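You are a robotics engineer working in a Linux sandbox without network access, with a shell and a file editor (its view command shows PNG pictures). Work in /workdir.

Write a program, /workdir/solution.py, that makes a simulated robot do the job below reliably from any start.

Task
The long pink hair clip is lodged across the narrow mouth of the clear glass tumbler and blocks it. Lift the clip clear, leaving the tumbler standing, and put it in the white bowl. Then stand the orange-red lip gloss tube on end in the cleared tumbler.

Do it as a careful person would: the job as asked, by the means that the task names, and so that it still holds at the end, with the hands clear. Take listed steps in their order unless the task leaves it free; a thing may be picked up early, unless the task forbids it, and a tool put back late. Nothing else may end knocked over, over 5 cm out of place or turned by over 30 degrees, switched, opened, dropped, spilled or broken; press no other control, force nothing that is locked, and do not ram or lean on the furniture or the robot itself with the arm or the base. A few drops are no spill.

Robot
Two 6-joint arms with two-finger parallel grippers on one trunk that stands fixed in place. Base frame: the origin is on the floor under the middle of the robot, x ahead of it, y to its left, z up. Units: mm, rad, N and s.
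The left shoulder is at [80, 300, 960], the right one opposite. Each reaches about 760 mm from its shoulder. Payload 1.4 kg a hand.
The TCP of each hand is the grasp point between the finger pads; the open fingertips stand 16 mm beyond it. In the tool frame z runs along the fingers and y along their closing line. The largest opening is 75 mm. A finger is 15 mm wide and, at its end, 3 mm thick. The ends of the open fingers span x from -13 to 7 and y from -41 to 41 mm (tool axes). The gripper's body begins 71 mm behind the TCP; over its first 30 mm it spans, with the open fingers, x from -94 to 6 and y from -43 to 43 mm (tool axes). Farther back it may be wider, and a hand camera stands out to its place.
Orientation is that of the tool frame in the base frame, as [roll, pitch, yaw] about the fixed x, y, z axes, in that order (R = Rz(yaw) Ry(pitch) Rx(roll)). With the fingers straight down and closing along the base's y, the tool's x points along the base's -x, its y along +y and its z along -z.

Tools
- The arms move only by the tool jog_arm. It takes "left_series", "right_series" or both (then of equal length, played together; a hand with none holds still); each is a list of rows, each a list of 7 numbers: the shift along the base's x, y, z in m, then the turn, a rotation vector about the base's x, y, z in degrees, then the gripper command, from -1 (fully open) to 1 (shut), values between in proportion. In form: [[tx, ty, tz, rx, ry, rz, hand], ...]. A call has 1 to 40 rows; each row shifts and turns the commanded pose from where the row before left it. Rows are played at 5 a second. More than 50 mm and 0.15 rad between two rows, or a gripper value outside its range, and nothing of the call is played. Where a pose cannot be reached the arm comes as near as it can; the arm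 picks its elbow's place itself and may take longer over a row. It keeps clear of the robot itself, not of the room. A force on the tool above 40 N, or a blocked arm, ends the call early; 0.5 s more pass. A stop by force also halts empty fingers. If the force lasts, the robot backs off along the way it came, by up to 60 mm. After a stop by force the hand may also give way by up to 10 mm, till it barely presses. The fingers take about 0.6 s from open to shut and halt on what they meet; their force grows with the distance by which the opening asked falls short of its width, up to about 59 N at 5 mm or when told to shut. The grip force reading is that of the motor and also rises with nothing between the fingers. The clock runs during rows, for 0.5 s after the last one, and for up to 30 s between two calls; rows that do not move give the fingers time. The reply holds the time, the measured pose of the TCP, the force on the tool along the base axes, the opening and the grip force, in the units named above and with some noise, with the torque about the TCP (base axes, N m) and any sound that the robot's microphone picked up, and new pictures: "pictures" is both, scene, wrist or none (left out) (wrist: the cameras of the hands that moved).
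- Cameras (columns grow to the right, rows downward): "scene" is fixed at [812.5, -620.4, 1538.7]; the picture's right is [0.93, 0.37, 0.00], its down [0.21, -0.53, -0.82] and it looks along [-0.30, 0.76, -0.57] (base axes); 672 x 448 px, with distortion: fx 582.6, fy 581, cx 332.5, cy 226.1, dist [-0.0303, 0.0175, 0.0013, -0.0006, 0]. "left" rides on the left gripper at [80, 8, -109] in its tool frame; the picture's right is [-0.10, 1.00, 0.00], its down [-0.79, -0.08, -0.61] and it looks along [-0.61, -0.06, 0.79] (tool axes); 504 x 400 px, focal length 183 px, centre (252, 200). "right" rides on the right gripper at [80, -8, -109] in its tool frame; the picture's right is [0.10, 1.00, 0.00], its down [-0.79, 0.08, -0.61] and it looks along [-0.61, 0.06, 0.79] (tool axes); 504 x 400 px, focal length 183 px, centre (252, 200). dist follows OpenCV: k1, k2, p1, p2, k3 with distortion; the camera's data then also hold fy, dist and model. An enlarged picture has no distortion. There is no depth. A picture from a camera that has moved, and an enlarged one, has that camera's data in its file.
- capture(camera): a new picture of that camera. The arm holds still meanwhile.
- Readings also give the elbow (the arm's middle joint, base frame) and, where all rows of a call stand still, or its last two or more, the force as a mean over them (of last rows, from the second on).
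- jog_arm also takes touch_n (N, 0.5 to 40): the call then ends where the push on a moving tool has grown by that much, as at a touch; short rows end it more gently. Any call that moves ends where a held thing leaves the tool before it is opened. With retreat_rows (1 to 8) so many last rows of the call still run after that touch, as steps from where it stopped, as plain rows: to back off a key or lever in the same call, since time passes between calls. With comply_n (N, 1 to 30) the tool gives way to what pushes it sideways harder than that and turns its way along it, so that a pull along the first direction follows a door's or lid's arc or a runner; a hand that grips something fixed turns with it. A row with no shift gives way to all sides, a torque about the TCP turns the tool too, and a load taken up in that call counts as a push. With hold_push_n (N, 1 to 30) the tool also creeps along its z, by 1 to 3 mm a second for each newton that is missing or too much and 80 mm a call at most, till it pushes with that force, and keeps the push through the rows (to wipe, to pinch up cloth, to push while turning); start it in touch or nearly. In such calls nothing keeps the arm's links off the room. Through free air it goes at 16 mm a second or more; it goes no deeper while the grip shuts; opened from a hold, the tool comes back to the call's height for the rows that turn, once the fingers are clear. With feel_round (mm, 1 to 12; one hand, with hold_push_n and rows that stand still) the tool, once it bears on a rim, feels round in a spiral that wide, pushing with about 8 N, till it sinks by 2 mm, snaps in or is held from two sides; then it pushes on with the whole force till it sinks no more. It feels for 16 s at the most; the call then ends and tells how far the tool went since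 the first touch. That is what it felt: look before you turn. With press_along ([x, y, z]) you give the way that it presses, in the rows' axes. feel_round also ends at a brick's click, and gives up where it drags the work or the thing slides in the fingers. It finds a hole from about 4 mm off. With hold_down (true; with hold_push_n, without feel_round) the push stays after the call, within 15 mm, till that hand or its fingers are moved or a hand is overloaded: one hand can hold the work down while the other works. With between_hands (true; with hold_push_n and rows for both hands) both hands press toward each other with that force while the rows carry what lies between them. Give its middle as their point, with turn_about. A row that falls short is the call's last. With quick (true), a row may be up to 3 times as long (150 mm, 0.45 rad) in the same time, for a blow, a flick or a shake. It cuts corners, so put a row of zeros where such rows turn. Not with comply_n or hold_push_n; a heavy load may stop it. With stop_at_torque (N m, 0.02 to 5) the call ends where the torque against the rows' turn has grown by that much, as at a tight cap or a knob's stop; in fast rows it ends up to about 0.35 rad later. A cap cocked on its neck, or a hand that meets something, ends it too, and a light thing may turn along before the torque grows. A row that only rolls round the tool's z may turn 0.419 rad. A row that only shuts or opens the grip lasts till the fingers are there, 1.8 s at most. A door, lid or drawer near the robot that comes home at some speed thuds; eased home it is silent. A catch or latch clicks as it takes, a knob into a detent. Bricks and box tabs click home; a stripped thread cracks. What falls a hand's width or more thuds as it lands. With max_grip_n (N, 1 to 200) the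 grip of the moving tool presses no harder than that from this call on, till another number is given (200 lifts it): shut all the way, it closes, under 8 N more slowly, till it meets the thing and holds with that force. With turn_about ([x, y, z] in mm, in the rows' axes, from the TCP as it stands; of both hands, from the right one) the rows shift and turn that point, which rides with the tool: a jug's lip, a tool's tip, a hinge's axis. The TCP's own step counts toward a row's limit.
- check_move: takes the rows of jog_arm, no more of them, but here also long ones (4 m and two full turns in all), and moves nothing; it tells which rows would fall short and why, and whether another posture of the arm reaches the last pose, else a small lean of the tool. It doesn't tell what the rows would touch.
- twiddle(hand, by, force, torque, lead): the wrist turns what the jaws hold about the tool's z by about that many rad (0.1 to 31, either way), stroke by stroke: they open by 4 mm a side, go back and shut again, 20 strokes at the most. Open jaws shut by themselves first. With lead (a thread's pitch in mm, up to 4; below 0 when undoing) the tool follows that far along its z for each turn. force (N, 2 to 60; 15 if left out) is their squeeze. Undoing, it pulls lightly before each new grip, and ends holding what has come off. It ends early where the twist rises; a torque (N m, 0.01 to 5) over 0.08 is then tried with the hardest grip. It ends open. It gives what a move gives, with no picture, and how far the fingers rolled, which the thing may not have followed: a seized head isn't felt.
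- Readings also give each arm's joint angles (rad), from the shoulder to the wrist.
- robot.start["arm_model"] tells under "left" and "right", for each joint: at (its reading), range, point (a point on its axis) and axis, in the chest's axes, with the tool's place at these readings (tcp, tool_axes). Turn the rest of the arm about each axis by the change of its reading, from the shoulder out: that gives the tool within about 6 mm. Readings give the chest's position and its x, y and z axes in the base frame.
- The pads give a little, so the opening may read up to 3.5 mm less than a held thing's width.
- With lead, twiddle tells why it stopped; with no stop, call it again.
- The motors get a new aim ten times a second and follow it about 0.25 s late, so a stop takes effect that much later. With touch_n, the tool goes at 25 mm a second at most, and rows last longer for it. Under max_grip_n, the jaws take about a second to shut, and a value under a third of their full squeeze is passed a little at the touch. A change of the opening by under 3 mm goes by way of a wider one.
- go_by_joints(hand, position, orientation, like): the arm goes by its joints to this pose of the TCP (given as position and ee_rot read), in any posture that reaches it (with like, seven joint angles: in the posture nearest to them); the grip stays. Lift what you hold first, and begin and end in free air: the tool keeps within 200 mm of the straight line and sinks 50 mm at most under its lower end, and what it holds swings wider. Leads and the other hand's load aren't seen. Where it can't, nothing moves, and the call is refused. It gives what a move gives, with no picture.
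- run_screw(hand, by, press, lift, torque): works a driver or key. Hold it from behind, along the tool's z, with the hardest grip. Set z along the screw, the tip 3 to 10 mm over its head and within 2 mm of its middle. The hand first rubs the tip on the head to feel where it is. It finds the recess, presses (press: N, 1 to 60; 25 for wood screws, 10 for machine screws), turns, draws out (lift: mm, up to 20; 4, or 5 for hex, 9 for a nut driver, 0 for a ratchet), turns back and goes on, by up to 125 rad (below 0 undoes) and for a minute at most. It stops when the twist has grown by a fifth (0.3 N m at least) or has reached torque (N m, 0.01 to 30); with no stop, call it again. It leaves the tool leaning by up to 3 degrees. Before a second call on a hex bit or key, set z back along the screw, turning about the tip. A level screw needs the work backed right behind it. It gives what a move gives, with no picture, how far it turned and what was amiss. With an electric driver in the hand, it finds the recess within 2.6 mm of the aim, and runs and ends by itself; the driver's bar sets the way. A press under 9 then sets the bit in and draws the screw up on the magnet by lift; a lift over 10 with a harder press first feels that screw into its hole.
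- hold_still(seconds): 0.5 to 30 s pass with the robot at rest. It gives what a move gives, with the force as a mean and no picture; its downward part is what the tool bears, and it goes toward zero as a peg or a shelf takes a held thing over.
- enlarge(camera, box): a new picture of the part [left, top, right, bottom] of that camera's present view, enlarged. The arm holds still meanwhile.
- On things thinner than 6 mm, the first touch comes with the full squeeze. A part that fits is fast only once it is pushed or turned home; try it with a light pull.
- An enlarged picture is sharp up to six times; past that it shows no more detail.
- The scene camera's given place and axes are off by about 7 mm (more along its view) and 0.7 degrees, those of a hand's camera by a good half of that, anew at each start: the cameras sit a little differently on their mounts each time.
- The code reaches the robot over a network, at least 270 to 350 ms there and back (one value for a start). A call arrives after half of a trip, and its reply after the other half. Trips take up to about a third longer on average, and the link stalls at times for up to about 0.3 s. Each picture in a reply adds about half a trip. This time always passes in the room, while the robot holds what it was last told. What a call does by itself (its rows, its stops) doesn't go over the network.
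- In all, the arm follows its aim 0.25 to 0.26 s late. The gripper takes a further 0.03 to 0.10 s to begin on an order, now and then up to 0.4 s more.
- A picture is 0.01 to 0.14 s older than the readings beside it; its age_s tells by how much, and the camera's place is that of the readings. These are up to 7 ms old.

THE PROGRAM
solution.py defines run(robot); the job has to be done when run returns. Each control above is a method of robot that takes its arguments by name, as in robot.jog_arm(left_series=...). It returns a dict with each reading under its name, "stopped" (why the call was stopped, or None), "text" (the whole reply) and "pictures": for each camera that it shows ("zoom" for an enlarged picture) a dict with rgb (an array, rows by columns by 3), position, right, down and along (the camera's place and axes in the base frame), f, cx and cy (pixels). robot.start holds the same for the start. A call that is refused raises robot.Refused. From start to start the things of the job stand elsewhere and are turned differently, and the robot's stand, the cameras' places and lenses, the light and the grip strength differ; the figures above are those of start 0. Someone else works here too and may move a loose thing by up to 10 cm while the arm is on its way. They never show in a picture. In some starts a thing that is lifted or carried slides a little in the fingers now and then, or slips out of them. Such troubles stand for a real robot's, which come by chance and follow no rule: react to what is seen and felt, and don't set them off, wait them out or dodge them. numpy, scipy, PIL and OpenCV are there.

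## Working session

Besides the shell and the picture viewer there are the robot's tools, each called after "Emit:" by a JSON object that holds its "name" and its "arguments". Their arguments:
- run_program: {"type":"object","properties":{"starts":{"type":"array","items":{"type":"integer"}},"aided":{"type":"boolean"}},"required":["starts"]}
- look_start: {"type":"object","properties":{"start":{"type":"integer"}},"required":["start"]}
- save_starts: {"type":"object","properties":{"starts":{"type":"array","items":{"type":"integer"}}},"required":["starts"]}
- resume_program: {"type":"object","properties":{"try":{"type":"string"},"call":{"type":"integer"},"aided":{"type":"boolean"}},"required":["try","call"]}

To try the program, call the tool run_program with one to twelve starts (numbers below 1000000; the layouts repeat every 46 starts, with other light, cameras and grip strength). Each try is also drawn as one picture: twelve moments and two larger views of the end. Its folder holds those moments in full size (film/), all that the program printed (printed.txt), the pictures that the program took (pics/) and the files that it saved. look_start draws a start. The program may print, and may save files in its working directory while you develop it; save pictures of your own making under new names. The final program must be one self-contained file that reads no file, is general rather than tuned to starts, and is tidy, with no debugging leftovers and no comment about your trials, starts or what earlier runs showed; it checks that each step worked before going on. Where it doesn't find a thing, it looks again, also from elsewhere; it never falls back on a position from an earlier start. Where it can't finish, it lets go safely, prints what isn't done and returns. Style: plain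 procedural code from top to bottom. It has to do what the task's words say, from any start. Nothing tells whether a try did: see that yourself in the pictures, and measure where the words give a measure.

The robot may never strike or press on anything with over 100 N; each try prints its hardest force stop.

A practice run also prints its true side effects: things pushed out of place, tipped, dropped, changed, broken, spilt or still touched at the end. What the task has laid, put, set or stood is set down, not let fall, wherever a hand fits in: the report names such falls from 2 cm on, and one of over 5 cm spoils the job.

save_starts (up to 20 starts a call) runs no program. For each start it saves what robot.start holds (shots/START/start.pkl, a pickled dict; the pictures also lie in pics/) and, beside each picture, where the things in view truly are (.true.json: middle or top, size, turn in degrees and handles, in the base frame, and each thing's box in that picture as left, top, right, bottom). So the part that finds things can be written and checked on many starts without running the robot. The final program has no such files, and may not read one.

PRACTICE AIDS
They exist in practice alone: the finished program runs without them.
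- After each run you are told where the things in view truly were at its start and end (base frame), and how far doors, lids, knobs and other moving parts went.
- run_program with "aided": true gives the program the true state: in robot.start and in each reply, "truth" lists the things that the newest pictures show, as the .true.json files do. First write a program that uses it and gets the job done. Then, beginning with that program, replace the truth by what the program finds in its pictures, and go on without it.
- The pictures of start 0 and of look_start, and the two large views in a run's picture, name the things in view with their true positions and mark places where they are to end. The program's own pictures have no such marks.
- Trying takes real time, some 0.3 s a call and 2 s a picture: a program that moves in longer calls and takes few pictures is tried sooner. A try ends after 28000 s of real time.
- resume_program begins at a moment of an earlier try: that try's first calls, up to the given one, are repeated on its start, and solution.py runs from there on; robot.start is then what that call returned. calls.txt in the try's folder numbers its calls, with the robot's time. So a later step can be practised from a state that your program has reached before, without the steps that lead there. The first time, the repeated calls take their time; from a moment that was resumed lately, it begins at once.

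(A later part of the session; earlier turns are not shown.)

```bash
cd /workdir && cat src/30_vision.py src/35_search.py
```

```text
# ---------------------------------------------------------------- pictures

def camera_pose(picture):
    axes = np.column_stack([picture["right"], picture["down"], picture["along"]])
    return make_pose(picture["position"], Rotation.from_matrix(axes).as_matrix())


def make_camera(picture, pose=None):
    height, width = picture["rgb"].shape[:2]
    return {"pose": camera_pose(picture) if pose is None else pose,
            "focal": np.array([picture["f"], picture.get("fy", picture["f"])], float),
            "centre": np.array([picture["cx"], picture["cy"]], float) - 0.5,
            "dist": np.asarray(picture.get("dist", np.zeros(5)), float),
            "size": np.array([width, height])}


def project(camera, points):
    """Pixel of each point."""
    local = (np.asarray(points, float) - camera["pose"][:3, 3]) @ camera["pose"][:3, :3]
    flat = local[..., :2] / np.maximum(local[..., 2:], 5.0)
    if camera["dist"].any():
        r2 = np.minimum((flat ** 2).sum(-1, keepdims=True), 1.5)
        flat = flat * (1 + camera["dist"][0] * r2 + camera["dist"][1] * r2 ** 2)
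    return flat * camera["focal"] + camera["centre"]


def back_project(camera, pixel, height):
    """The point at the given height that shows at a pixel."""
    flat = (np.asarray(pixel, float) - camera["centre"]) / camera["focal"]
    r2 = flat @ flat
    flat = flat / (1 + camera["dist"][0] * r2 + camera["dist"][1] * r2 ** 2)
    ray, eye = camera["pose"][:3, :3] @ (*flat, 1.0), camera["pose"][:3, 3]
    return eye + ray * (eye[2] - height) / max(-ray[2], 1e-3)


def in_picture(camera, points):
    pixels = project(camera, points)
    ahead = (points - camera["pose"][:3, 3]) @ camera["pose"][:3, 2] > 10
    return ahead & np.all((pixels >= 0) & (pixels <= camera["size"] - 1), axis=-1)


def pixels_per_mm(camera, point):
    return camera["focal"][0] / max((point - camera["pose"][:3, 3]) @ camera["pose"][:3, 2], 30.0)


def sample(image, pixels):
    pixels = np.asarray(pixels, np.float32)
    rows = pixels.reshape(pixels.shape[0], -1, 2)
    values = cv2.remap(image, rows, None, cv2.INTER_LINEAR, borderMode=cv2.BORDER_REPLICATE)
    return values.reshape(pixels.shape[:-1] + image.shape[2:])


def make_view(picture, pose=None):
    """A camera with its picture as hue, saturation and value, the counter being grey of value 1."""
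    view = make_camera(picture, pose)
    rgb = cv2.GaussianBlur(np.asarray(picture["rgb"], np.float32), (0, 0), 0.8)
    spots = grid(np.arange(520, 900, 6), np.arange(-300, 500, 6), [COUNTER])
    spots = spots[in_picture(view, spots)]
    colours = sample(rgb, project(view, spots)) if len(spots) > 80 else rgb[::8, ::8].reshape(-1, 3)
    grey = (np.ptp(colours, axis=1) < 0.27 * colours.max(1)) & (colours.max(1) > 72)
    colours = (colours[grey] if grey.sum() > 20 else colours) + 1
    level = colours.mean(1, keepdims=True)
    rgb = (rgb / (np.median(colours / level, 0) * np.median(level))).astype(np.float32)
    hue, saturation, value = cv2.split(cv2.cvtColor(rgb, cv2.COLOR_RGB2HSV))
    view.update(hue=(hue + 180) % 360 - 180, saturation=saturation, value=value,
                paleness=rgb.min(2), rgb=picture["rgb"])
    return view


def disc(radius):
    size = 2 * max(1, int(round(radius))) + 1
    return cv2.getStructuringElement(cv2.MORPH_ELLIPSE, (size, size))


def colour_mask(view, name):
    hue, saturation, value = view["hue"], view["saturation"], view["value"]
    if name == "tube":
        mask = (hue > -3) & (hue < 34) & (saturation > 0.5) & (value > 0.5)
    else:
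        mask = (hue > -11) & (hue < 20) & (saturation > 0.21) & (value > 0.3)
        mask &= saturation < np.where(value > 0.9, 0.56, 0.7)
    return mask.astype(np.uint8)


def silhouette(view, parts, pose):
    mask = np.zeros(view["size"][::-1], np.uint8)
    for part in parts:
        pixels = np.clip(project(view, place(pose, part)), -4000, 4000)
        cv2.fillConvexPoly(mask, cv2.convexHull(np.round(pixels).astype(np.int32)), 1)
    return mask


def outline_distance(view, parts, pose, pixels):
    """How far each pixel lies outside the outline of the parts; negative inside."""
    nearest = np.full(len(pixels), np.inf)
    for part in parts:
        corners = project(view, place(pose, part))
        hull = corners[cv2.convexHull(corners.astype(np.float32), returnPoints=False).ravel()]
        edge = np.roll(hull, -1, 0) - hull
        normal = edge[:, ::-1] * (1, -1) / (length(edge)[:, None] + 1e-9)
        nearest = np.minimum(nearest, (pixels @ normal.T - (hull * normal).sum(1)).max(1))
    return nearest


def fit(misfit, spread, start=0.0, scales=(6, 4, 2.5, 1.5, 1, 0.7, 0.7, 0.7, 0.7)):
    """Robust least squares: the values, each within about its spread, that make misfit small."""
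    spread = np.asarray(spread, float)
    values = np.zeros(len(spread)) + start
    for scale in scales:
        miss = misfit(values)
        slope = np.column_stack([(misfit(values + step) - miss) / 0.05
                                 for step in np.eye(len(spread)) * 0.05])
        weight = 60 / len(miss) / (scale ** 2 + miss ** 2) / (1 + (miss / (3 * scale)) ** 2)
        normal = slope.T @ (slope * weight[:, None]) + np.diag(spread ** -2)
        values = values - np.linalg.solve(normal, slope.T @ (weight * miss) + values / spread ** 2)
    return values


def mask_edge(view, mask, hidden=None, count=260):
    """Pixels along the outer edge of a mask, without those at the border or beside hidden ones."""
    contours = cv2.findContours(mask, cv2.RETR_EXTERNAL, cv2.CHAIN_APPROX_NONE)[0]
    pixels = np.vstack([np.zeros((0, 2), int)] + [contour[:, 0] for contour in contours])
    keep = np.all((pixels > 1) & (pixels < view["size"] - 2), axis=1)
    if hidden is not None:
        keep &= hidden[pixels[:, 1], pixels[:, 0]] == 0
    pixels = pixels[keep]
    return pixels[::max(1, len(pixels) // count)].astype(float)


def coloured_patch(view, name, pose, slack):
    """Mask and edge of the thing's colour within slack mm of where the thing is expected."""
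    scale = pixels_per_mm(view, place(pose, MIDDLES[name]))
    away = cv2.distanceTransform(1 - silhouette(view, OUTLINES[name], pose), cv2.DIST_L2, 3) / scale
    mask = cv2.morphologyEx(colour_mask(view, name), cv2.MORPH_OPEN, disc(0.4 * scale))
    mask = cv2.morphologyEx(mask * (away < slack), cv2.MORPH_CLOSE, disc(1.5 * scale))
    mask = cv2.morphologyEx(mask, cv2.MORPH_OPEN, disc(1.2 * scale))
    count, labels, stats, _ = cv2.connectedComponentsWithStats(mask)
    if count > 1:
        mask = (labels == 1 + stats[1:, cv2.CC_STAT_AREA].argmax()).astype(np.uint8)
    dark = ((view["value"] < 0.5) & (mask == 0)).astype(np.uint8)
    dark = cv2.morphologyEx(dark, cv2.MORPH_OPEN, disc(1.3 * scale))
    hidden = cv2.dilate(dark | (away >= slack), disc(1 + 0.8 * scale))
    return mask, dark, mask_edge(view, mask, hidden)


def ring_normals(pixels):
    tangent = np.roll(pixels, -1, 0) - np.roll(pixels, 1, 0)
    normal = tangent[:, ::-1] * (1, -1) / (length(tangent)[:, None] + 1e-9)
    return normal * np.sign(((pixels - pixels.mean(0)) * normal).sum())


def rim_edge(view, name, pose, slack):
    """Pixels on the bowl's pale rim or the tumbler's dark one within slack mm, and its middle."""
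    middle, eye = place(pose, MIDDLES[name]), view["pose"][:3, 3]
    full_scale = pixels_per_mm(view, middle)
    shrink = min(1.0, 1.6 / full_scale)
    scale = full_scale * shrink
    image = cv2.resize(view["paleness"], None, fx=shrink, fy=shrink, interpolation=cv2.INTER_AREA)
    image = cv2.GaussianBlur(np.log(image + 0.25), (0, 0), 0.65 * scale)

    def derivative(dx, dy):
        return cv2.Sobel(image, cv2.CV_32F, dx, dy) * scale ** (dx + dy) / (8, 4)[dx + dy - 1]

    ways = circle(1, 0, 24)[:, :2]
    if name == "bowl":
        gx, gy = derivative(1, 0), derivative(0, 1)
        maps = [(-x * gx - y * gy - 0.5 * abs(y * gx - x * gy)) / 0.09 for x, y in ways]
    else:
        xx, xy, yy = derivative(2, 0), derivative(1, 1), derivative(0, 2)
        across = [x * x * xx + 2 * x * y * xy + y * y * yy for x, y in ways]
        maps = [(bend - abs(xx + yy - bend)) / 0.16 for bend in across]
    maps = [np.clip(answer, 0, None).astype(np.float32) for answer in maps]

    reach = int(slack * scale)
    lenient = [cv2.dilate(np.minimum(answer, 1), disc(1)) for answer in maps]
    close = length(middle - eye) < 600
    sideways = np.cross(middle - eye, UP) / length(np.cross(middle - eye, UP))
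    best = (-1, None)
    for farther, tipped in grid(np.arange(-4, 5) * 0.025 if close else (-0.025, 0, 0.025),
                                np.arange(-6, 7, 2) if close else (-2, 0, 2)):
        trial = nudged(pose, np.r_[farther * (middle - eye), tipped * sideways], MIDDLES[name])
        ring = (project(view, place(trial, OUTLINES[name][0])) + 0.5) * shrink - 0.5
        votes = np.zeros((2 * reach + 1, 2 * reach + 1), np.float32)
        for (u, v), way in zip(np.round(ring).astype(int) - reach,
                               (ring_normals(ring) @ ways.T).argmax(1)):
            part = lenient[way][max(v, 0):max(v + len(votes), 0), max(u, 0):max(u + len(votes), 0)]
            votes[max(-v, 0):, max(-u, 0):][:part.shape[0], :part.shape[1]] += part
        _, score, _, offset = cv2.minMaxLoc(cv2.GaussianBlur(votes, (3, 3), 0))
        if score > best[0]:
            best = (score, ring + offset - reach)

    ring, found = best[1], []
    steps = np.linspace(-2, 2, 21) * scale
    for pixel, normal in zip(ring, ring_normals(ring)):
        line = pixel + steps[:, None] * normal
        band = line[:, None] + np.linspace(-1, 1, 5)[:, None] * scale * normal[::-1] * (1, -1)
        answer = sample(maps[(ways @ normal).argmax()], band).mean(1)
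        if answer.max() > 0.45 and np.all((pixel > 2) & (pixel < np.array(image.shape[::-1]) - 3)):
            found.append((line[answer.argmax()] + 0.5) / shrink - 0.5)
    return np.reshape(found, (-1, 2)), (ring.mean(0) + 0.5) / shrink - 0.5


def centroid(mask):
    moments = cv2.moments(mask, True)
    return np.array([moments["m10"], moments["m01"]]) / max(moments["m00"], 1)


def match(view, name, guesses, slack, spread):
    """Fit a thing to a picture from each guess. Gives the best pose and how well it fits, 0 to 1."""
    parts, middle = OUTLINES[name], MIDDLES[name]
    scale = pixels_per_mm(view, place(guesses[0], middle))
    coloured = name in ("clip", "tube")
    spread = (*spread, 0.3 if coloured else 0.05)
    if coloured:
        mask, dark, pixels = coloured_patch(view, name, guesses[0], slack)
    else:
        pixels, rim_middle = rim_edge(view, name, guesses[0], slack)
    if len(pixels) < 20:
        debug_match(view, name, guesses[0], pixels, 0)  # DEBUG
        return guesses[0], 0.0

    def first_step(guess):
        if not coloured:
            offset = rim_middle - project(view, place(guess, parts[0])).mean(0)
        elif slack > 8:
            offset = centroid(mask) - centroid(silhouette(view, parts, guess) * (1 - dark))
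        else:
            return 0.0
        aim = project(view, place(guess, middle)) + offset
        return fit(lambda change: (project(view, place(guess, middle) + change[:3]) - aim) / scale,
                   spread, scales=(30, 10, 3))

    def refine(guess, pixels, **options):
        def misfit(change):
            pose = nudged(guess, change, middle)
            return outline_distance(view, parts, pose, pixels) / scale - change[6]

        change = fit(misfit, spread, first_step(guess), **options)
        closeness = np.exp(-0.5 * misfit(change) ** 2)
        pose = nudged(guess, change, middle)
        if not coloured:
            return closeness.sum() / len(parts[0]), pose, guess
        shown = (silhouette(view, parts, pose) > 0) & (dark == 0)
        filled = (mask[shown].sum() + 1) / (shown.sum() + 100 * scale ** 2)
        return closeness.mean() * min(1.0, filled / 0.75), pose, guess

    if len(guesses) > 3:
        rough = [refine(guess, pixels[::3], scales=(6, 4, 2.5, 1.5, 1)) for guess in guesses]
        guesses = [guess for _, _, guess in sorted(rough, key=lambda item: -item[0])[:3]]
    quality, pose, _ = max((refine(guess, pixels) for guess in guesses), key=lambda item: item[0])
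    debug_match(view, name, pose, pixels, quality)  # DEBUG
    return pose, float(quality)


def match_fingers(view, tool, opening):
    """The hand camera's pose in the tool frame, from the outline of the dark fingers, and the fit."""
    mount = np.linalg.inv(tool) @ view["pose"]
    view = dict(view, pose=mount)
    parts = [half for levels in ((15.5, 0), (8, -12), (-4, -22), (-16, -50))
             for half in np.split(finger_pair(finger(levels), opening), 2)]
    scale = pixels_per_mm(view, np.zeros(3))
    inside = silhouette(view, parts, np.eye(4))
    level = 0.6 * np.median(view["value"][inside > 0]) + 0.4 * np.median(view["value"][inside == 0])
    mask = (cv2.GaussianBlur(view["value"], (0, 0), 0.4 * scale) < level).astype(np.uint8)
    pixels = mask_edge(view, cv2.morphologyEx(mask, cv2.MORPH_OPEN, disc(0.7 * scale)), count=700)
    front = cv2.dilate(silhouette(view, parts[:6], np.eye(4)), disc(9 * scale))
    pixels = pixels[front[pixels[:, 1].astype(int), pixels[:, 0].astype(int)] > 0]
    if len(pixels) < 60:
        return mount, 0.0

    def misfit(change):
        moved = dict(view, pose=nudged(mount, change))
        return outline_distance(moved, parts, np.eye(4), pixels) / scale - change[6]

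    change = fit(misfit, (3, 3, 3, 0.3, 0.3, 0.3, 0.15))
    quality = float(np.exp(-0.5 * misfit(change) ** 2).mean())
    debug_match(dict(view, pose=nudged(mount, change)), "fingers", np.eye(4), pixels, quality, parts)  # DEBUG
    return nudged(mount, change), quality


def in_work_area(point):
    return all(low < value < high for value, (low, high) in zip(point, WORK_AREA))


def coloured_spots(view, name, height):
    """Points at the given height where a blob of the thing's colour and size shows, best first."""
    mask = cv2.morphologyEx(colour_mask(view, name), cv2.MORPH_CLOSE, disc(1))
    mask = cv2.morphologyEx(mask, cv2.MORPH_OPEN, disc(1))
    count, labels, stats, middles = cv2.connectedComponentsWithStats(mask)
    spots = []
    for label in range(1, count):
        point = back_project(view, middles[label], height)
        area = stats[label, cv2.CC_STAT_AREA] / pixels_per_mm(view, point) ** 2
        if in_work_area(point) and 250 < area < 6000:
            hue, saturation, value = (np.median(view[key][labels == label])
                                      for key in ("hue", "saturation", "value"))
            odd = (abs(np.log(area / 2000)) + abs(hue - 6) / 10 + 2 * max(0, 0.9 - value)
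                   + abs(saturation - (0.74 if name == "tube" else 0.33)) / 0.15)
            spots.append((odd, point))
    return [point for odd, point in sorted(spots, key=lambda spot: spot[0]) if odd < 3.5]


def pale_round_spots(view, count=3):
    """Points at the height of the bowl's rim where a pale disc of its size shows, best first."""
    pitch = 2.0
    xs, ys = (np.arange(low - 60, high + 60, pitch) for low, high in WORK_AREA)
    points = grid(xs, ys, [COUNTER + BOWL_HEIGHT]).reshape(len(xs), len(ys), 3)
    image = np.log(sample(view["paleness"], project(view, points)) + 0.25)
    image = cv2.GaussianBlur(image, (3, 3), 0)
    shown = in_picture(view, points)
    votes = np.zeros(image.shape)
    for way in circle(1 / pitch, 0, 40)[:, :2]:
        inner, outer = (np.roll(image, -np.round(way * (BOWL_RADIUS + out)).astype(int), (0, 1))
                        for out in (-2, 5))
        votes += np.clip(inner - outer, -0.15, 0.15) * shown
    spots = []
    for _ in range(count):
        spots.append(points[np.unravel_index(votes.argmax(), votes.shape)])
        votes[length(points - spots[-1]) < 45] = -np.inf
    return [spot for spot in spots if in_work_area(spot)]
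```

```bash
cd /workdir && cat src/40_arm.py src/50_look.py; cat dev/dbg.py vlib.py
```

```text
# ---------------------------------------------------------------- the arms

SIDES = {"left": 1.0, "right": -1.0}
OTHER = {"left": "right", "right": "left"}
SHOULDER_AHEAD, UPPER_ARM, FOREARM, WRIST = 20.0, 264.0, 252.3, 74.0
WRIST_IN_TOOL = (-44.0, 0.0, -166.4)
FINGERS_DOWN = np.diag([-1.0, 1.0, -1.0])
WIDEST = 75.0


def arm_base(hand):
    return np.array([60.0, 300.0 * SIDES[hand], 960.0])


def bearing(hand, point):
    """Direction of a point from the arm's base, in degrees."""
    x, y = np.asarray(point)[:2] - arm_base(hand)[:2]
    return np.degrees(np.arctan2(y, x))


def pointing(heading, tilt):
    """Tool rotation with the fingers leaning from straight down by tilt, toward the heading."""
    return turn("ZY", np.stack(np.broadcast_arrays(heading, -np.asarray(tilt)), -1)) @ FINGERS_DOWN


def joints_for(hand, pose):
    """Swing, upper arm's rise, elbow's bend, wrist's pitch, wrist's yaw and roll, in degrees."""
    x, y, height = np.moveaxis(place(pose, WRIST_IN_TOOL) - arm_base(hand), -1, 0)
    swing = np.arctan2(y, x)
    out = np.stack([np.cos(swing), np.sin(swing), 0 * swing], -1)
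    tool_x, tool_z = pose[..., :3, 0], pose[..., :3, 2]
    pitch = np.arctan2(tool_z[..., 2], (tool_z * out).sum(-1))
    yaw = np.arcsin(np.clip((tool_z * np.cross(UP, out)).sum(-1), -1, 1))
    under = out * np.sin(pitch)[..., None] - UP * np.cos(pitch)[..., None]
    roll = np.arctan2((np.cross(under, tool_x) * tool_z).sum(-1), (under * tool_x).sum(-1))
    ahead = np.hypot(x, y) - SHOULDER_AHEAD - WRIST * np.cos(pitch)
    above = height - WRIST * np.sin(pitch)
    cosine = (ahead ** 2 + above ** 2 - UPPER_ARM ** 2 - FOREARM ** 2) / (2 * UPPER_ARM * FOREARM)
    bend = np.arccos(np.clip(cosine, -1, 1))
    rise = (np.arctan2(above, ahead)
            + np.arctan2(FOREARM * np.sin(bend), UPPER_ARM + FOREARM * np.cos(bend)))
    return np.degrees(np.stack([swing, rise, bend, rise - bend - pitch, yaw, roll], -1))


def pose_for(hand, joints):
    swing, rise, bend, wrist, yaw, roll = np.moveaxis(joints, -1, 0)
    slopes = np.radians([rise, rise - bend, rise - bend - wrist])
    ahead = SHOULDER_AHEAD + np.tensordot((UPPER_ARM, FOREARM, WRIST), np.cos(slopes), 1)
    above = np.tensordot((UPPER_ARM, FOREARM, WRIST), np.sin(slopes), 1)
    centre = np.stack([ahead * np.cos(np.radians(swing)), ahead * np.sin(np.radians(swing)), above], -1)
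    rotation = pointing(swing, 90 + rise - bend - wrist) @ turn("XZ", np.stack([-yaw, roll], -1))
    return make_pose(arm_base(hand) + centre - rotation @ WRIST_IN_TOOL, rotation)


def shortfall(value, wanted, least):
    """A cost: 0 from wanted upward, 1 at least, and infinite below that."""
    return np.where(value < least, np.inf, np.clip((wanted - value) / (wanted - least), 0, 1) ** 2)


def strain(hand, poses):
    """A cost that grows as the poses bring the arm's joints near their ends."""
    _, rise, bend, wrist, yaw, roll = np.moveaxis(joints_for(hand, poses), -1, 0)
    return (2 * shortfall(bend, 34, 12) + shortfall(-bend, -135, -150) + shortfall(-rise, -115, -135)
            + shortfall(-abs(wrist - 13.8), -72, -84) + shortfall(-abs(yaw), -68, -82)
            + shortfall(-abs(roll), -100, -114))


def with_offsets(hand, poses, offsets):
    """The poses that the tool takes if the joints stand off by these degrees."""
    joints = joints_for(hand, poses)
    return pose_for(hand, joints + offsets) @ np.linalg.inv(pose_for(hand, joints)) @ poses


# ---------------------------------------------------------------- clearance

FINGER_POINTS = np.vstack([finger((15.5, 11, 6, 1, -4, -10, -16), (0, 0.33, 0.67, 1)),
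                           finger((-23, -31, -40, -50, -62), (0, 0.3, 1))])
# Balls (x, y, z, radius in the tool frame) round the gripper's body, its motors and its camera.
BODY_BALLS = np.vstack([grid((-6, -32, -58, -84), (-32, 0, 32), [-76], [15]),
                        grid([-44], [0], (-105, -135, -165), [33]), [(-105, 0, -166, 45)],
                        grid((5, 25, 45, 65), [0], [-120], [11]), grid([86], (-7, 7), [-117], [17])])
SOLIDS = {
    "clip": np.vstack([OUTLINES["clip"][0][::2], OUTLINES["clip"][1][::3], OUTLINES["clip"][2][::2]]),
    "tube": np.vstack([circle(TUBE_RADIUS, z, 8) for z in np.linspace(0, TUBE_LENGTH, 12)]),
}
# Middle line of each vessel's wall as (radius, height), and half of its thickness.
WALLS = {
    "tumbler": (np.array([(0, TUMBLER_FLOOR - 1.7), (33.5, TUMBLER_FLOOR - 1.7),
                          (TUMBLER_RADIUS, TUMBLER_HEIGHT - 1.7)]), 1.7),
    "bowl": (np.array([(0, 3), (27, 3), (40, 16), (47.5, 31), (50, BOWL_HEIGHT - 2)]), 2.0),
    "tube": (np.array([(0, 8), (0, TUBE_LENGTH - 12)]), TUBE_RADIUS),
}


def distance_to(name, pose, points):
    """Distance of points from the surface of a thing."""
    local = (points - pose[:3, 3]) @ pose[:3, :3]
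    if name == "clip":
        return length(np.maximum(abs(local - (0, 0, 18)) - (6, 41, 13), 0)) - 5
    line, half = WALLS[name]
    radius, height = np.hypot(local[..., 0], local[..., 1]), local[..., 2]
    nearest = np.inf
    for (r, z), (dr, dz) in zip(line, np.diff(line, axis=0)):
        t = np.clip(((radius - r) * dr + (height - z) * dz) / (dr * dr + dz * dz), 0, 1)
        nearest = np.minimum(nearest, (radius - r - t * dr) ** 2 + (height - z - t * dz) ** 2)
    return np.sqrt(nearest) - half


def gap(job, points, without=(), radii=0.0):
    """Least distance of each set of points from the counter and the things on it."""
    nearest = points[..., 2] - COUNTER + (np.inf if "counter" in without else 0)
    for name, pose in job["things"].items():
        if name not in without:
            nearest = np.minimum(nearest, distance_to(name, pose, points))
    return (nearest - radii).min(-1)


def body_gap(job, hand, poses):
    """Least distance of the hand behind its fingers from the things and from the other hand."""
    balls = place(poses, BODY_BALLS[:, :3])
    other = place(tool_pose(job, OTHER[hand]), (-20, 0, -100))
    return np.minimum(gap(job, balls, radii=BODY_BALLS[:, 3]),
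                      (length(balls - other) - BODY_BALLS[:, 3]).min(-1) - 150)


def posture_cost(job, hand, poses):
    """A cost for poses that strain the arm, crowd the hand's body or swing it out to the wall."""
    cost = strain(hand, poses)
    fine = np.isfinite(cost)
    outmost = (place(poses[fine], BODY_BALLS[:, :3])[..., 1] * SIDES[hand] + BODY_BALLS[:, 3]).max(-1)
    cost[fine] += (3 * shortfall(body_gap(job, hand, poses[fine]), 22, 6)
                   + 4 * shortfall(-outmost, -470, -590))
    return cost


def free_room(job, hand, poses):
    """Least distance of the whole hand, and of what it holds, from everything else."""
    points = finger_pair(FINGER_POINTS, job["reading"][hand + "_grip_width"])
    if job["held"][hand]:
        name, in_hand = job["held"][hand]
        points = np.vstack([points, place(in_hand, SOLIDS[name])])
    return np.minimum(body_gap(job, hand, poses), gap(job, place(poses, points)))


# ---------------------------------------------------------------- moving

def read_pose(job, hand):
    reading = job["reading"]
    rotation = Rotation.from_euler("xyz", reading[hand + "_ee_rot"]).as_matrix()
    return make_pose(reading[hand + "_position"], rotation)


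def tool_pose(job, hand):
    """The tool's pose: the reading, corrected by what the hand's camera has shown."""
    return with_offsets(hand, read_pose(job, hand), job["offsets"][hand])


def jog(job, hand, steps, **options):
    """Play steps of (mm, degrees) with the hand's present grip. False if the robot stopped them."""
    grip = float(np.clip(1 - 2 * job["opening"][hand] / WIDEST, -1, 1))
    rows = [[*(step[:3] / 1000).tolist(), *step[3:].tolist(), grip] for step in np.array(steps, float)]
    for first in range(0, len(rows), 40):
        job["reading"] = job["robot"].jog_arm(**{hand + "_series": rows[first:first + 40]}, **options)
        if job["reading"]["stopped"]:
            print(f"The {hand} arm was stopped: {job['reading']['stopped']}")
            return False
    return True


def set_opening(job, hand, opening, **options):
    job["opening"][hand] = opening
    return jog(job, hand, [np.zeros(6)], **options)


def eased(start, end, pace):
    """Fractions of the way between two poses, slow at both ends, in steps of about pace mm."""
    shift, spin = difference(start, end)
    count = int(np.ceil(max(length(shift), 4 * length(spin), 0.1) / pace))
    return (1 - np.cos(np.pi * np.arange(1, count + 1) / count)) / 2


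def glide(job, hand, goal, pace=12.0):
    """Go straight to a pose."""
    start = tool_pose(job, hand)
    shares = np.diff(eased(start, goal, pace), prepend=0)
    return jog(job, hand, np.outer(shares, np.concatenate(difference(start, goal))))


def settle(job, hand, goal, within=1.5, tries=3):
    """Take out what the soft joints have left of the way."""
    for _ in range(tries):
        shift, spin = difference(tool_pose(job, hand), goal)
        if length(shift) < within and length(spin) < within:
            break
        if not glide(job, hand, goal, 6.0):
            return False
    return True


def route(hand, stations):
    """Poses along a way that leads through these sets of joint angles."""
    legs = [pose_for(hand, stations[0])[None]]
    for start, end in itertools.pairwise(stations):
        if abs(end - start).max() > 0.01:
            count = int(np.ceil(abs((end - start) * (1, 1, 0.6, 0.5, 0.45, 0.4)).max() / 2.2)) + 1
            shares = (1 - np.cos(np.pi * np.arange(1, count + 1) / count)) / 2
            legs.append(pose_for(hand, start + np.outer(shares, end - start)))
    return np.concatenate(legs)


def travel(job, hand, goal):
    """Go to a pose, raising the arm on the way by as much as it takes to pass over everything."""
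    start, end = joints_for(hand, tool_pose(job, hand)), joints_for(hand, goal)
    ends = free_room(job, hand, pose_for(hand, np.array([start, end])))

    def raised(joints, degrees):
        return joints + (0, degrees, 0, np.clip(94 - joints[3], 0, degrees), 0, 0)

    best = (np.inf, None)
    for first, second in sorted(itertools.product((0, 4, 8, 13, 19), repeat=2), key=sum):
        if first + second >= best[0]:
            break
        poses = route(hand, [start, raised(start, first), raised(end, second), end])
        gone = [length(poses[:, :3, 3] - poses[index, :3, 3]) for index in (0, -1)]
        wanted = np.minimum(28, np.minimum(ends[0] + 0.2 * gone[0], ends[1] + 0.2 * gone[1]) - 2)
        cost = first + second + 4 * max(0, (wanted - free_room(job, hand, poses)).max())
        if cost < best[0]:
            best = (cost, poses)
    steps = []
    for before, after in itertools.pairwise(with_offsets(hand, best[1], -job["offsets"][hand])):
        step = np.concatenate(difference(before, after))
        pieces = int(max(length(step[:3]) / 42, length(step[3:]) / 8)) + 1
        steps += [step / pieces] * pieces
    return jog(job, hand, steps)


# ---------------------------------------------------------------- looking

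def middle_of(job, name):
    return place(job["things"][name], MIDDLES[name])


def enlarged(job, source, camera, points, margin):
    """An enlarged picture round the points, with margin mm to spare; None if they are out of view."""
    if in_picture(camera, points).mean() < 0.2:
        return None
    pixels = np.clip(project(camera, points), 0, camera["size"])
    spare = margin * pixels_per_mm(camera, points.mean(0))
    half = camera["size"] * np.clip(((np.ptp(pixels, axis=0) / 2 + spare) / camera["size"]).max(),
                                    1 / 12, 0.499)
    centre = np.clip((pixels.min(0) + pixels.max(0)) / 2, half + 0.01, camera["size"] - half - 0.01)
    box = np.r_[centre - half, centre + half].tolist()
    return job["robot"].enlarge(camera=source, box=box)["pictures"]["zoom"]


def scene_view(job, points=None, margin=0.0):
    """A new view from the fixed camera: all of it, or the part round some points."""
    first = job["robot"].start["pictures"]["scene"]
    pose = shifted(camera_pose(first), job["scene shift"])
    if points is None:
        picture = job["robot"].capture(camera="scene")["pictures"]["scene"]
    else:
        picture = enlarged(job, "scene", make_camera(first, pose), points, margin)
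    return picture and make_view(picture, pose)


def hand_view(job, hand, points=None, margin=0.0):
    """A new view from a hand's camera: all of it, or the part round some points."""
    pose = tool_pose(job, hand) @ job["mounts"][hand]
    if points is None:
        picture = job["robot"].capture(camera=hand)["pictures"][hand]
    else:
        camera = make_camera(job["robot"].start["pictures"][hand], pose)
        picture = enlarged(job, hand, camera, points, margin)
    return picture and make_view(picture, pose)


def outline_of(name, pose):
    return place(pose, np.vstack(OUTLINES[name]))


def upright(name, pose):
    """The same thing stood straight, with its middle and its heading kept."""
    heading = np.degrees(np.arctan2(-pose[0, 1], pose[1, 1]))
    return make_pose(place(pose, MIDDLES[name]) - MIDDLES[name], turn("z", heading))


def support_of(name, pose):
    """Height of the level surface on which the thing stands upright; None if it lies or leans."""
    levels = (COUNTER, COUNTER + (TUMBLER_HEIGHT if name == "clip" else 0))
    level = min(levels, key=lambda height: abs(height - pose[2, 3]))
    return level if lean(pose) < 11 and abs(level - pose[2, 3]) < 30 else None


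def note_sighting(job, source, name, pose):
    """Keep a sighting of a standing thing, and work out anew how far off arms and fixed camera are."""
    middle = place(pose, MIDDLES[name])
    earlier = [sighting for sighting in job["sightings"] if sighting["name"] == name]
    seasoned = sum(sighting["source"] == source for sighting in job["sightings"])
    allowed = 14 if source == "scene" or seasoned > 1 else 30 if seasoned else 65
    if earlier and length(middle[:2] - job["sites"][earlier[-1]["site"]]) < allowed:
        site = earlier[-1]["site"]
    else:
        site = len(job["sites"])
        job["sites"].append(middle[:2])
    sighting = {"source": source, "name": name, "site": site, "level": support_of(name, pose)}
    if source == "scene":
        sighting["seen"] = middle - job["scene shift"]
    else:
        sighting.update(read=read_pose(job, source), seen=np.linalg.inv(tool_pose(job, source)) @ pose)
    job["sightings"].append(sighting)
    calibrate(job)


def calibrate(job):
    """Fit the joints' offsets and the fixed camera's shift to all the sightings."""
    spread = np.r_[np.tile((0.8, 1.5, 1.5, 2, 2, 2.5), 2), 15, 15]

    def misfit(values):
        offsets, sites = dict(zip(SIDES, values[:12].reshape(2, 6))), values[14:].reshape(-1, 2)
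        misses = [values[:14] / spread]
        for sighting in job["sightings"]:
            source, name, site = sighting["source"], sighting["name"], sites[sighting["site"]]
            if source == "scene":
                misses.append((sighting["seen"][:2] + values[12:14] - site) / 3.5)
                continue
            tool = with_offsets(source, sighting["read"], offsets[source])
            pose = tool @ sighting["seen"]
            middle = place(pose, MIDDLES[name])
            miss = middle - (*site, sighting["level"] + MIDDLES[name][2])
            ray = middle - place(tool, job["mounts"][source][:3, 3])
            miss = miss - 0.4 * ray * (miss @ ray) / (ray @ ray)
            doubt = np.radians({"clip": 3.5, "tube": 1.8}.get(name, 1.2))
            misses += [miss / (1.5 + 0.006 * length(ray)), pose[:2, 2] / doubt]
        return np.concatenate(misses)

    values = np.r_[job["offsets"]["left"], job["offsets"]["right"], job["scene shift"][:2],
                   np.ravel(job["sites"])]
    miss = misfit(values)
    slope = np.column_stack([misfit(values + step) - miss for step in np.eye(len(values)) * 0.1]) / 0.1
    weight = np.ones(len(miss))
    for _ in range(5):
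        change = np.linalg.lstsq(slope * weight[:, None], -miss * weight, rcond=None)[0]
        weight[14:] = (1 + ((miss + slope @ change)[14:] / 2.5) ** 2) ** -0.5
    values = values + change
    for name in job["things"]:
        sites = [sighting["site"] for sighting in job["sightings"] if sighting["name"] == name]
        drift = change[14:].reshape(-1, 2)[sites[-1]] if sites else change[12:14]
        job["things"][name] = shifted(job["things"][name], (*drift, 0))
    job["offsets"] = dict(zip(SIDES, values[:12].reshape(2, 6)))
    job["scene shift"], job["sites"] = np.r_[values[12:14], 0], list(values[14:].reshape(-1, 2))


def accept(job, source, name, pose, learn=True):
    """Take a pose seen by a camera as the place of the thing."""
    if support_of(name, pose) is not None and not in_vessel(job, name, pose):
        if learn and source == "scene":
            unshifted = shifted(pose, -job["scene shift"])
            note_sighting(job, source, name, pose)
            pose = shifted(unshifted, job["scene shift"])
        elif learn:
            in_tool = np.linalg.inv(tool_pose(job, source)) @ pose
            note_sighting(job, source, name, pose)
            pose = tool_pose(job, source) @ in_tool
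        pose = upright(name, pose)
    job["things"][name] = pose
    debug_thing(job, source, name)  # DEBUG


def in_vessel(job, name, pose):
    """The name of the vessel that holds the clip or the tube at this pose, if any."""
    if name in SOLIDS:
        points = place(pose, SOLIDS[name])
        for vessel, radius, height in (("bowl", BOWL_RADIUS - 22, BOWL_HEIGHT - 3),
                                       ("tumbler", TUMBLER_RADIUS - 3, TUMBLER_HEIGHT - 30)):
            if (vessel in job["things"] and points[:, 2].min() < job["things"][vessel][2, 3] + height
                    and length(points.mean(0)[:2] - job["things"][vessel][:2, 3]) < radius):
                return vessel
    return None


DBG = {"ims": [], "n": 0, "save": True}
def debug_match(view, name, pose, pixels, quality, parts=None):
    im = np.ascontiguousarray(np.asarray(view["rgb"])[..., ::-1]).copy()
    cs = cv2.findContours(silhouette(view, parts or OUTLINES[name], pose), cv2.RETR_EXTERNAL, cv2.CHAIN_APPROX_NONE)[0]
    cv2.drawContours(im, cs, -1, (0, 255, 0), 1)
    for u, v in pixels: cv2.circle(im, (int(round(u)), int(round(v))), 1, (255, 0, 0), -1)
    if im.shape[1] < 600: im = im[::-1, ::-1].copy()
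    else: im = cv2.resize(im, (504, 336), interpolation=cv2.INTER_AREA)
    DBG["n"] += 1
    cv2.putText(im, "%d %s %.2f" % (DBG["n"], name, quality), (4, 28), 0, 1.0, (0, 255, 255), 2)
    if DBG["save"]: cv2.imwrite("fit_%03d.jpg" % DBG["n"], im)
    else: DBG["ims"].append(im)
import glob
exec(''.join(open(f).read() for f in sorted(glob.glob('/workdir/src/*.py')))+open('/workdir/dev/dbg.py').read())
DBG['save']=False
np.set_printoptions(suppress=True,linewidth=200,precision=2)
```

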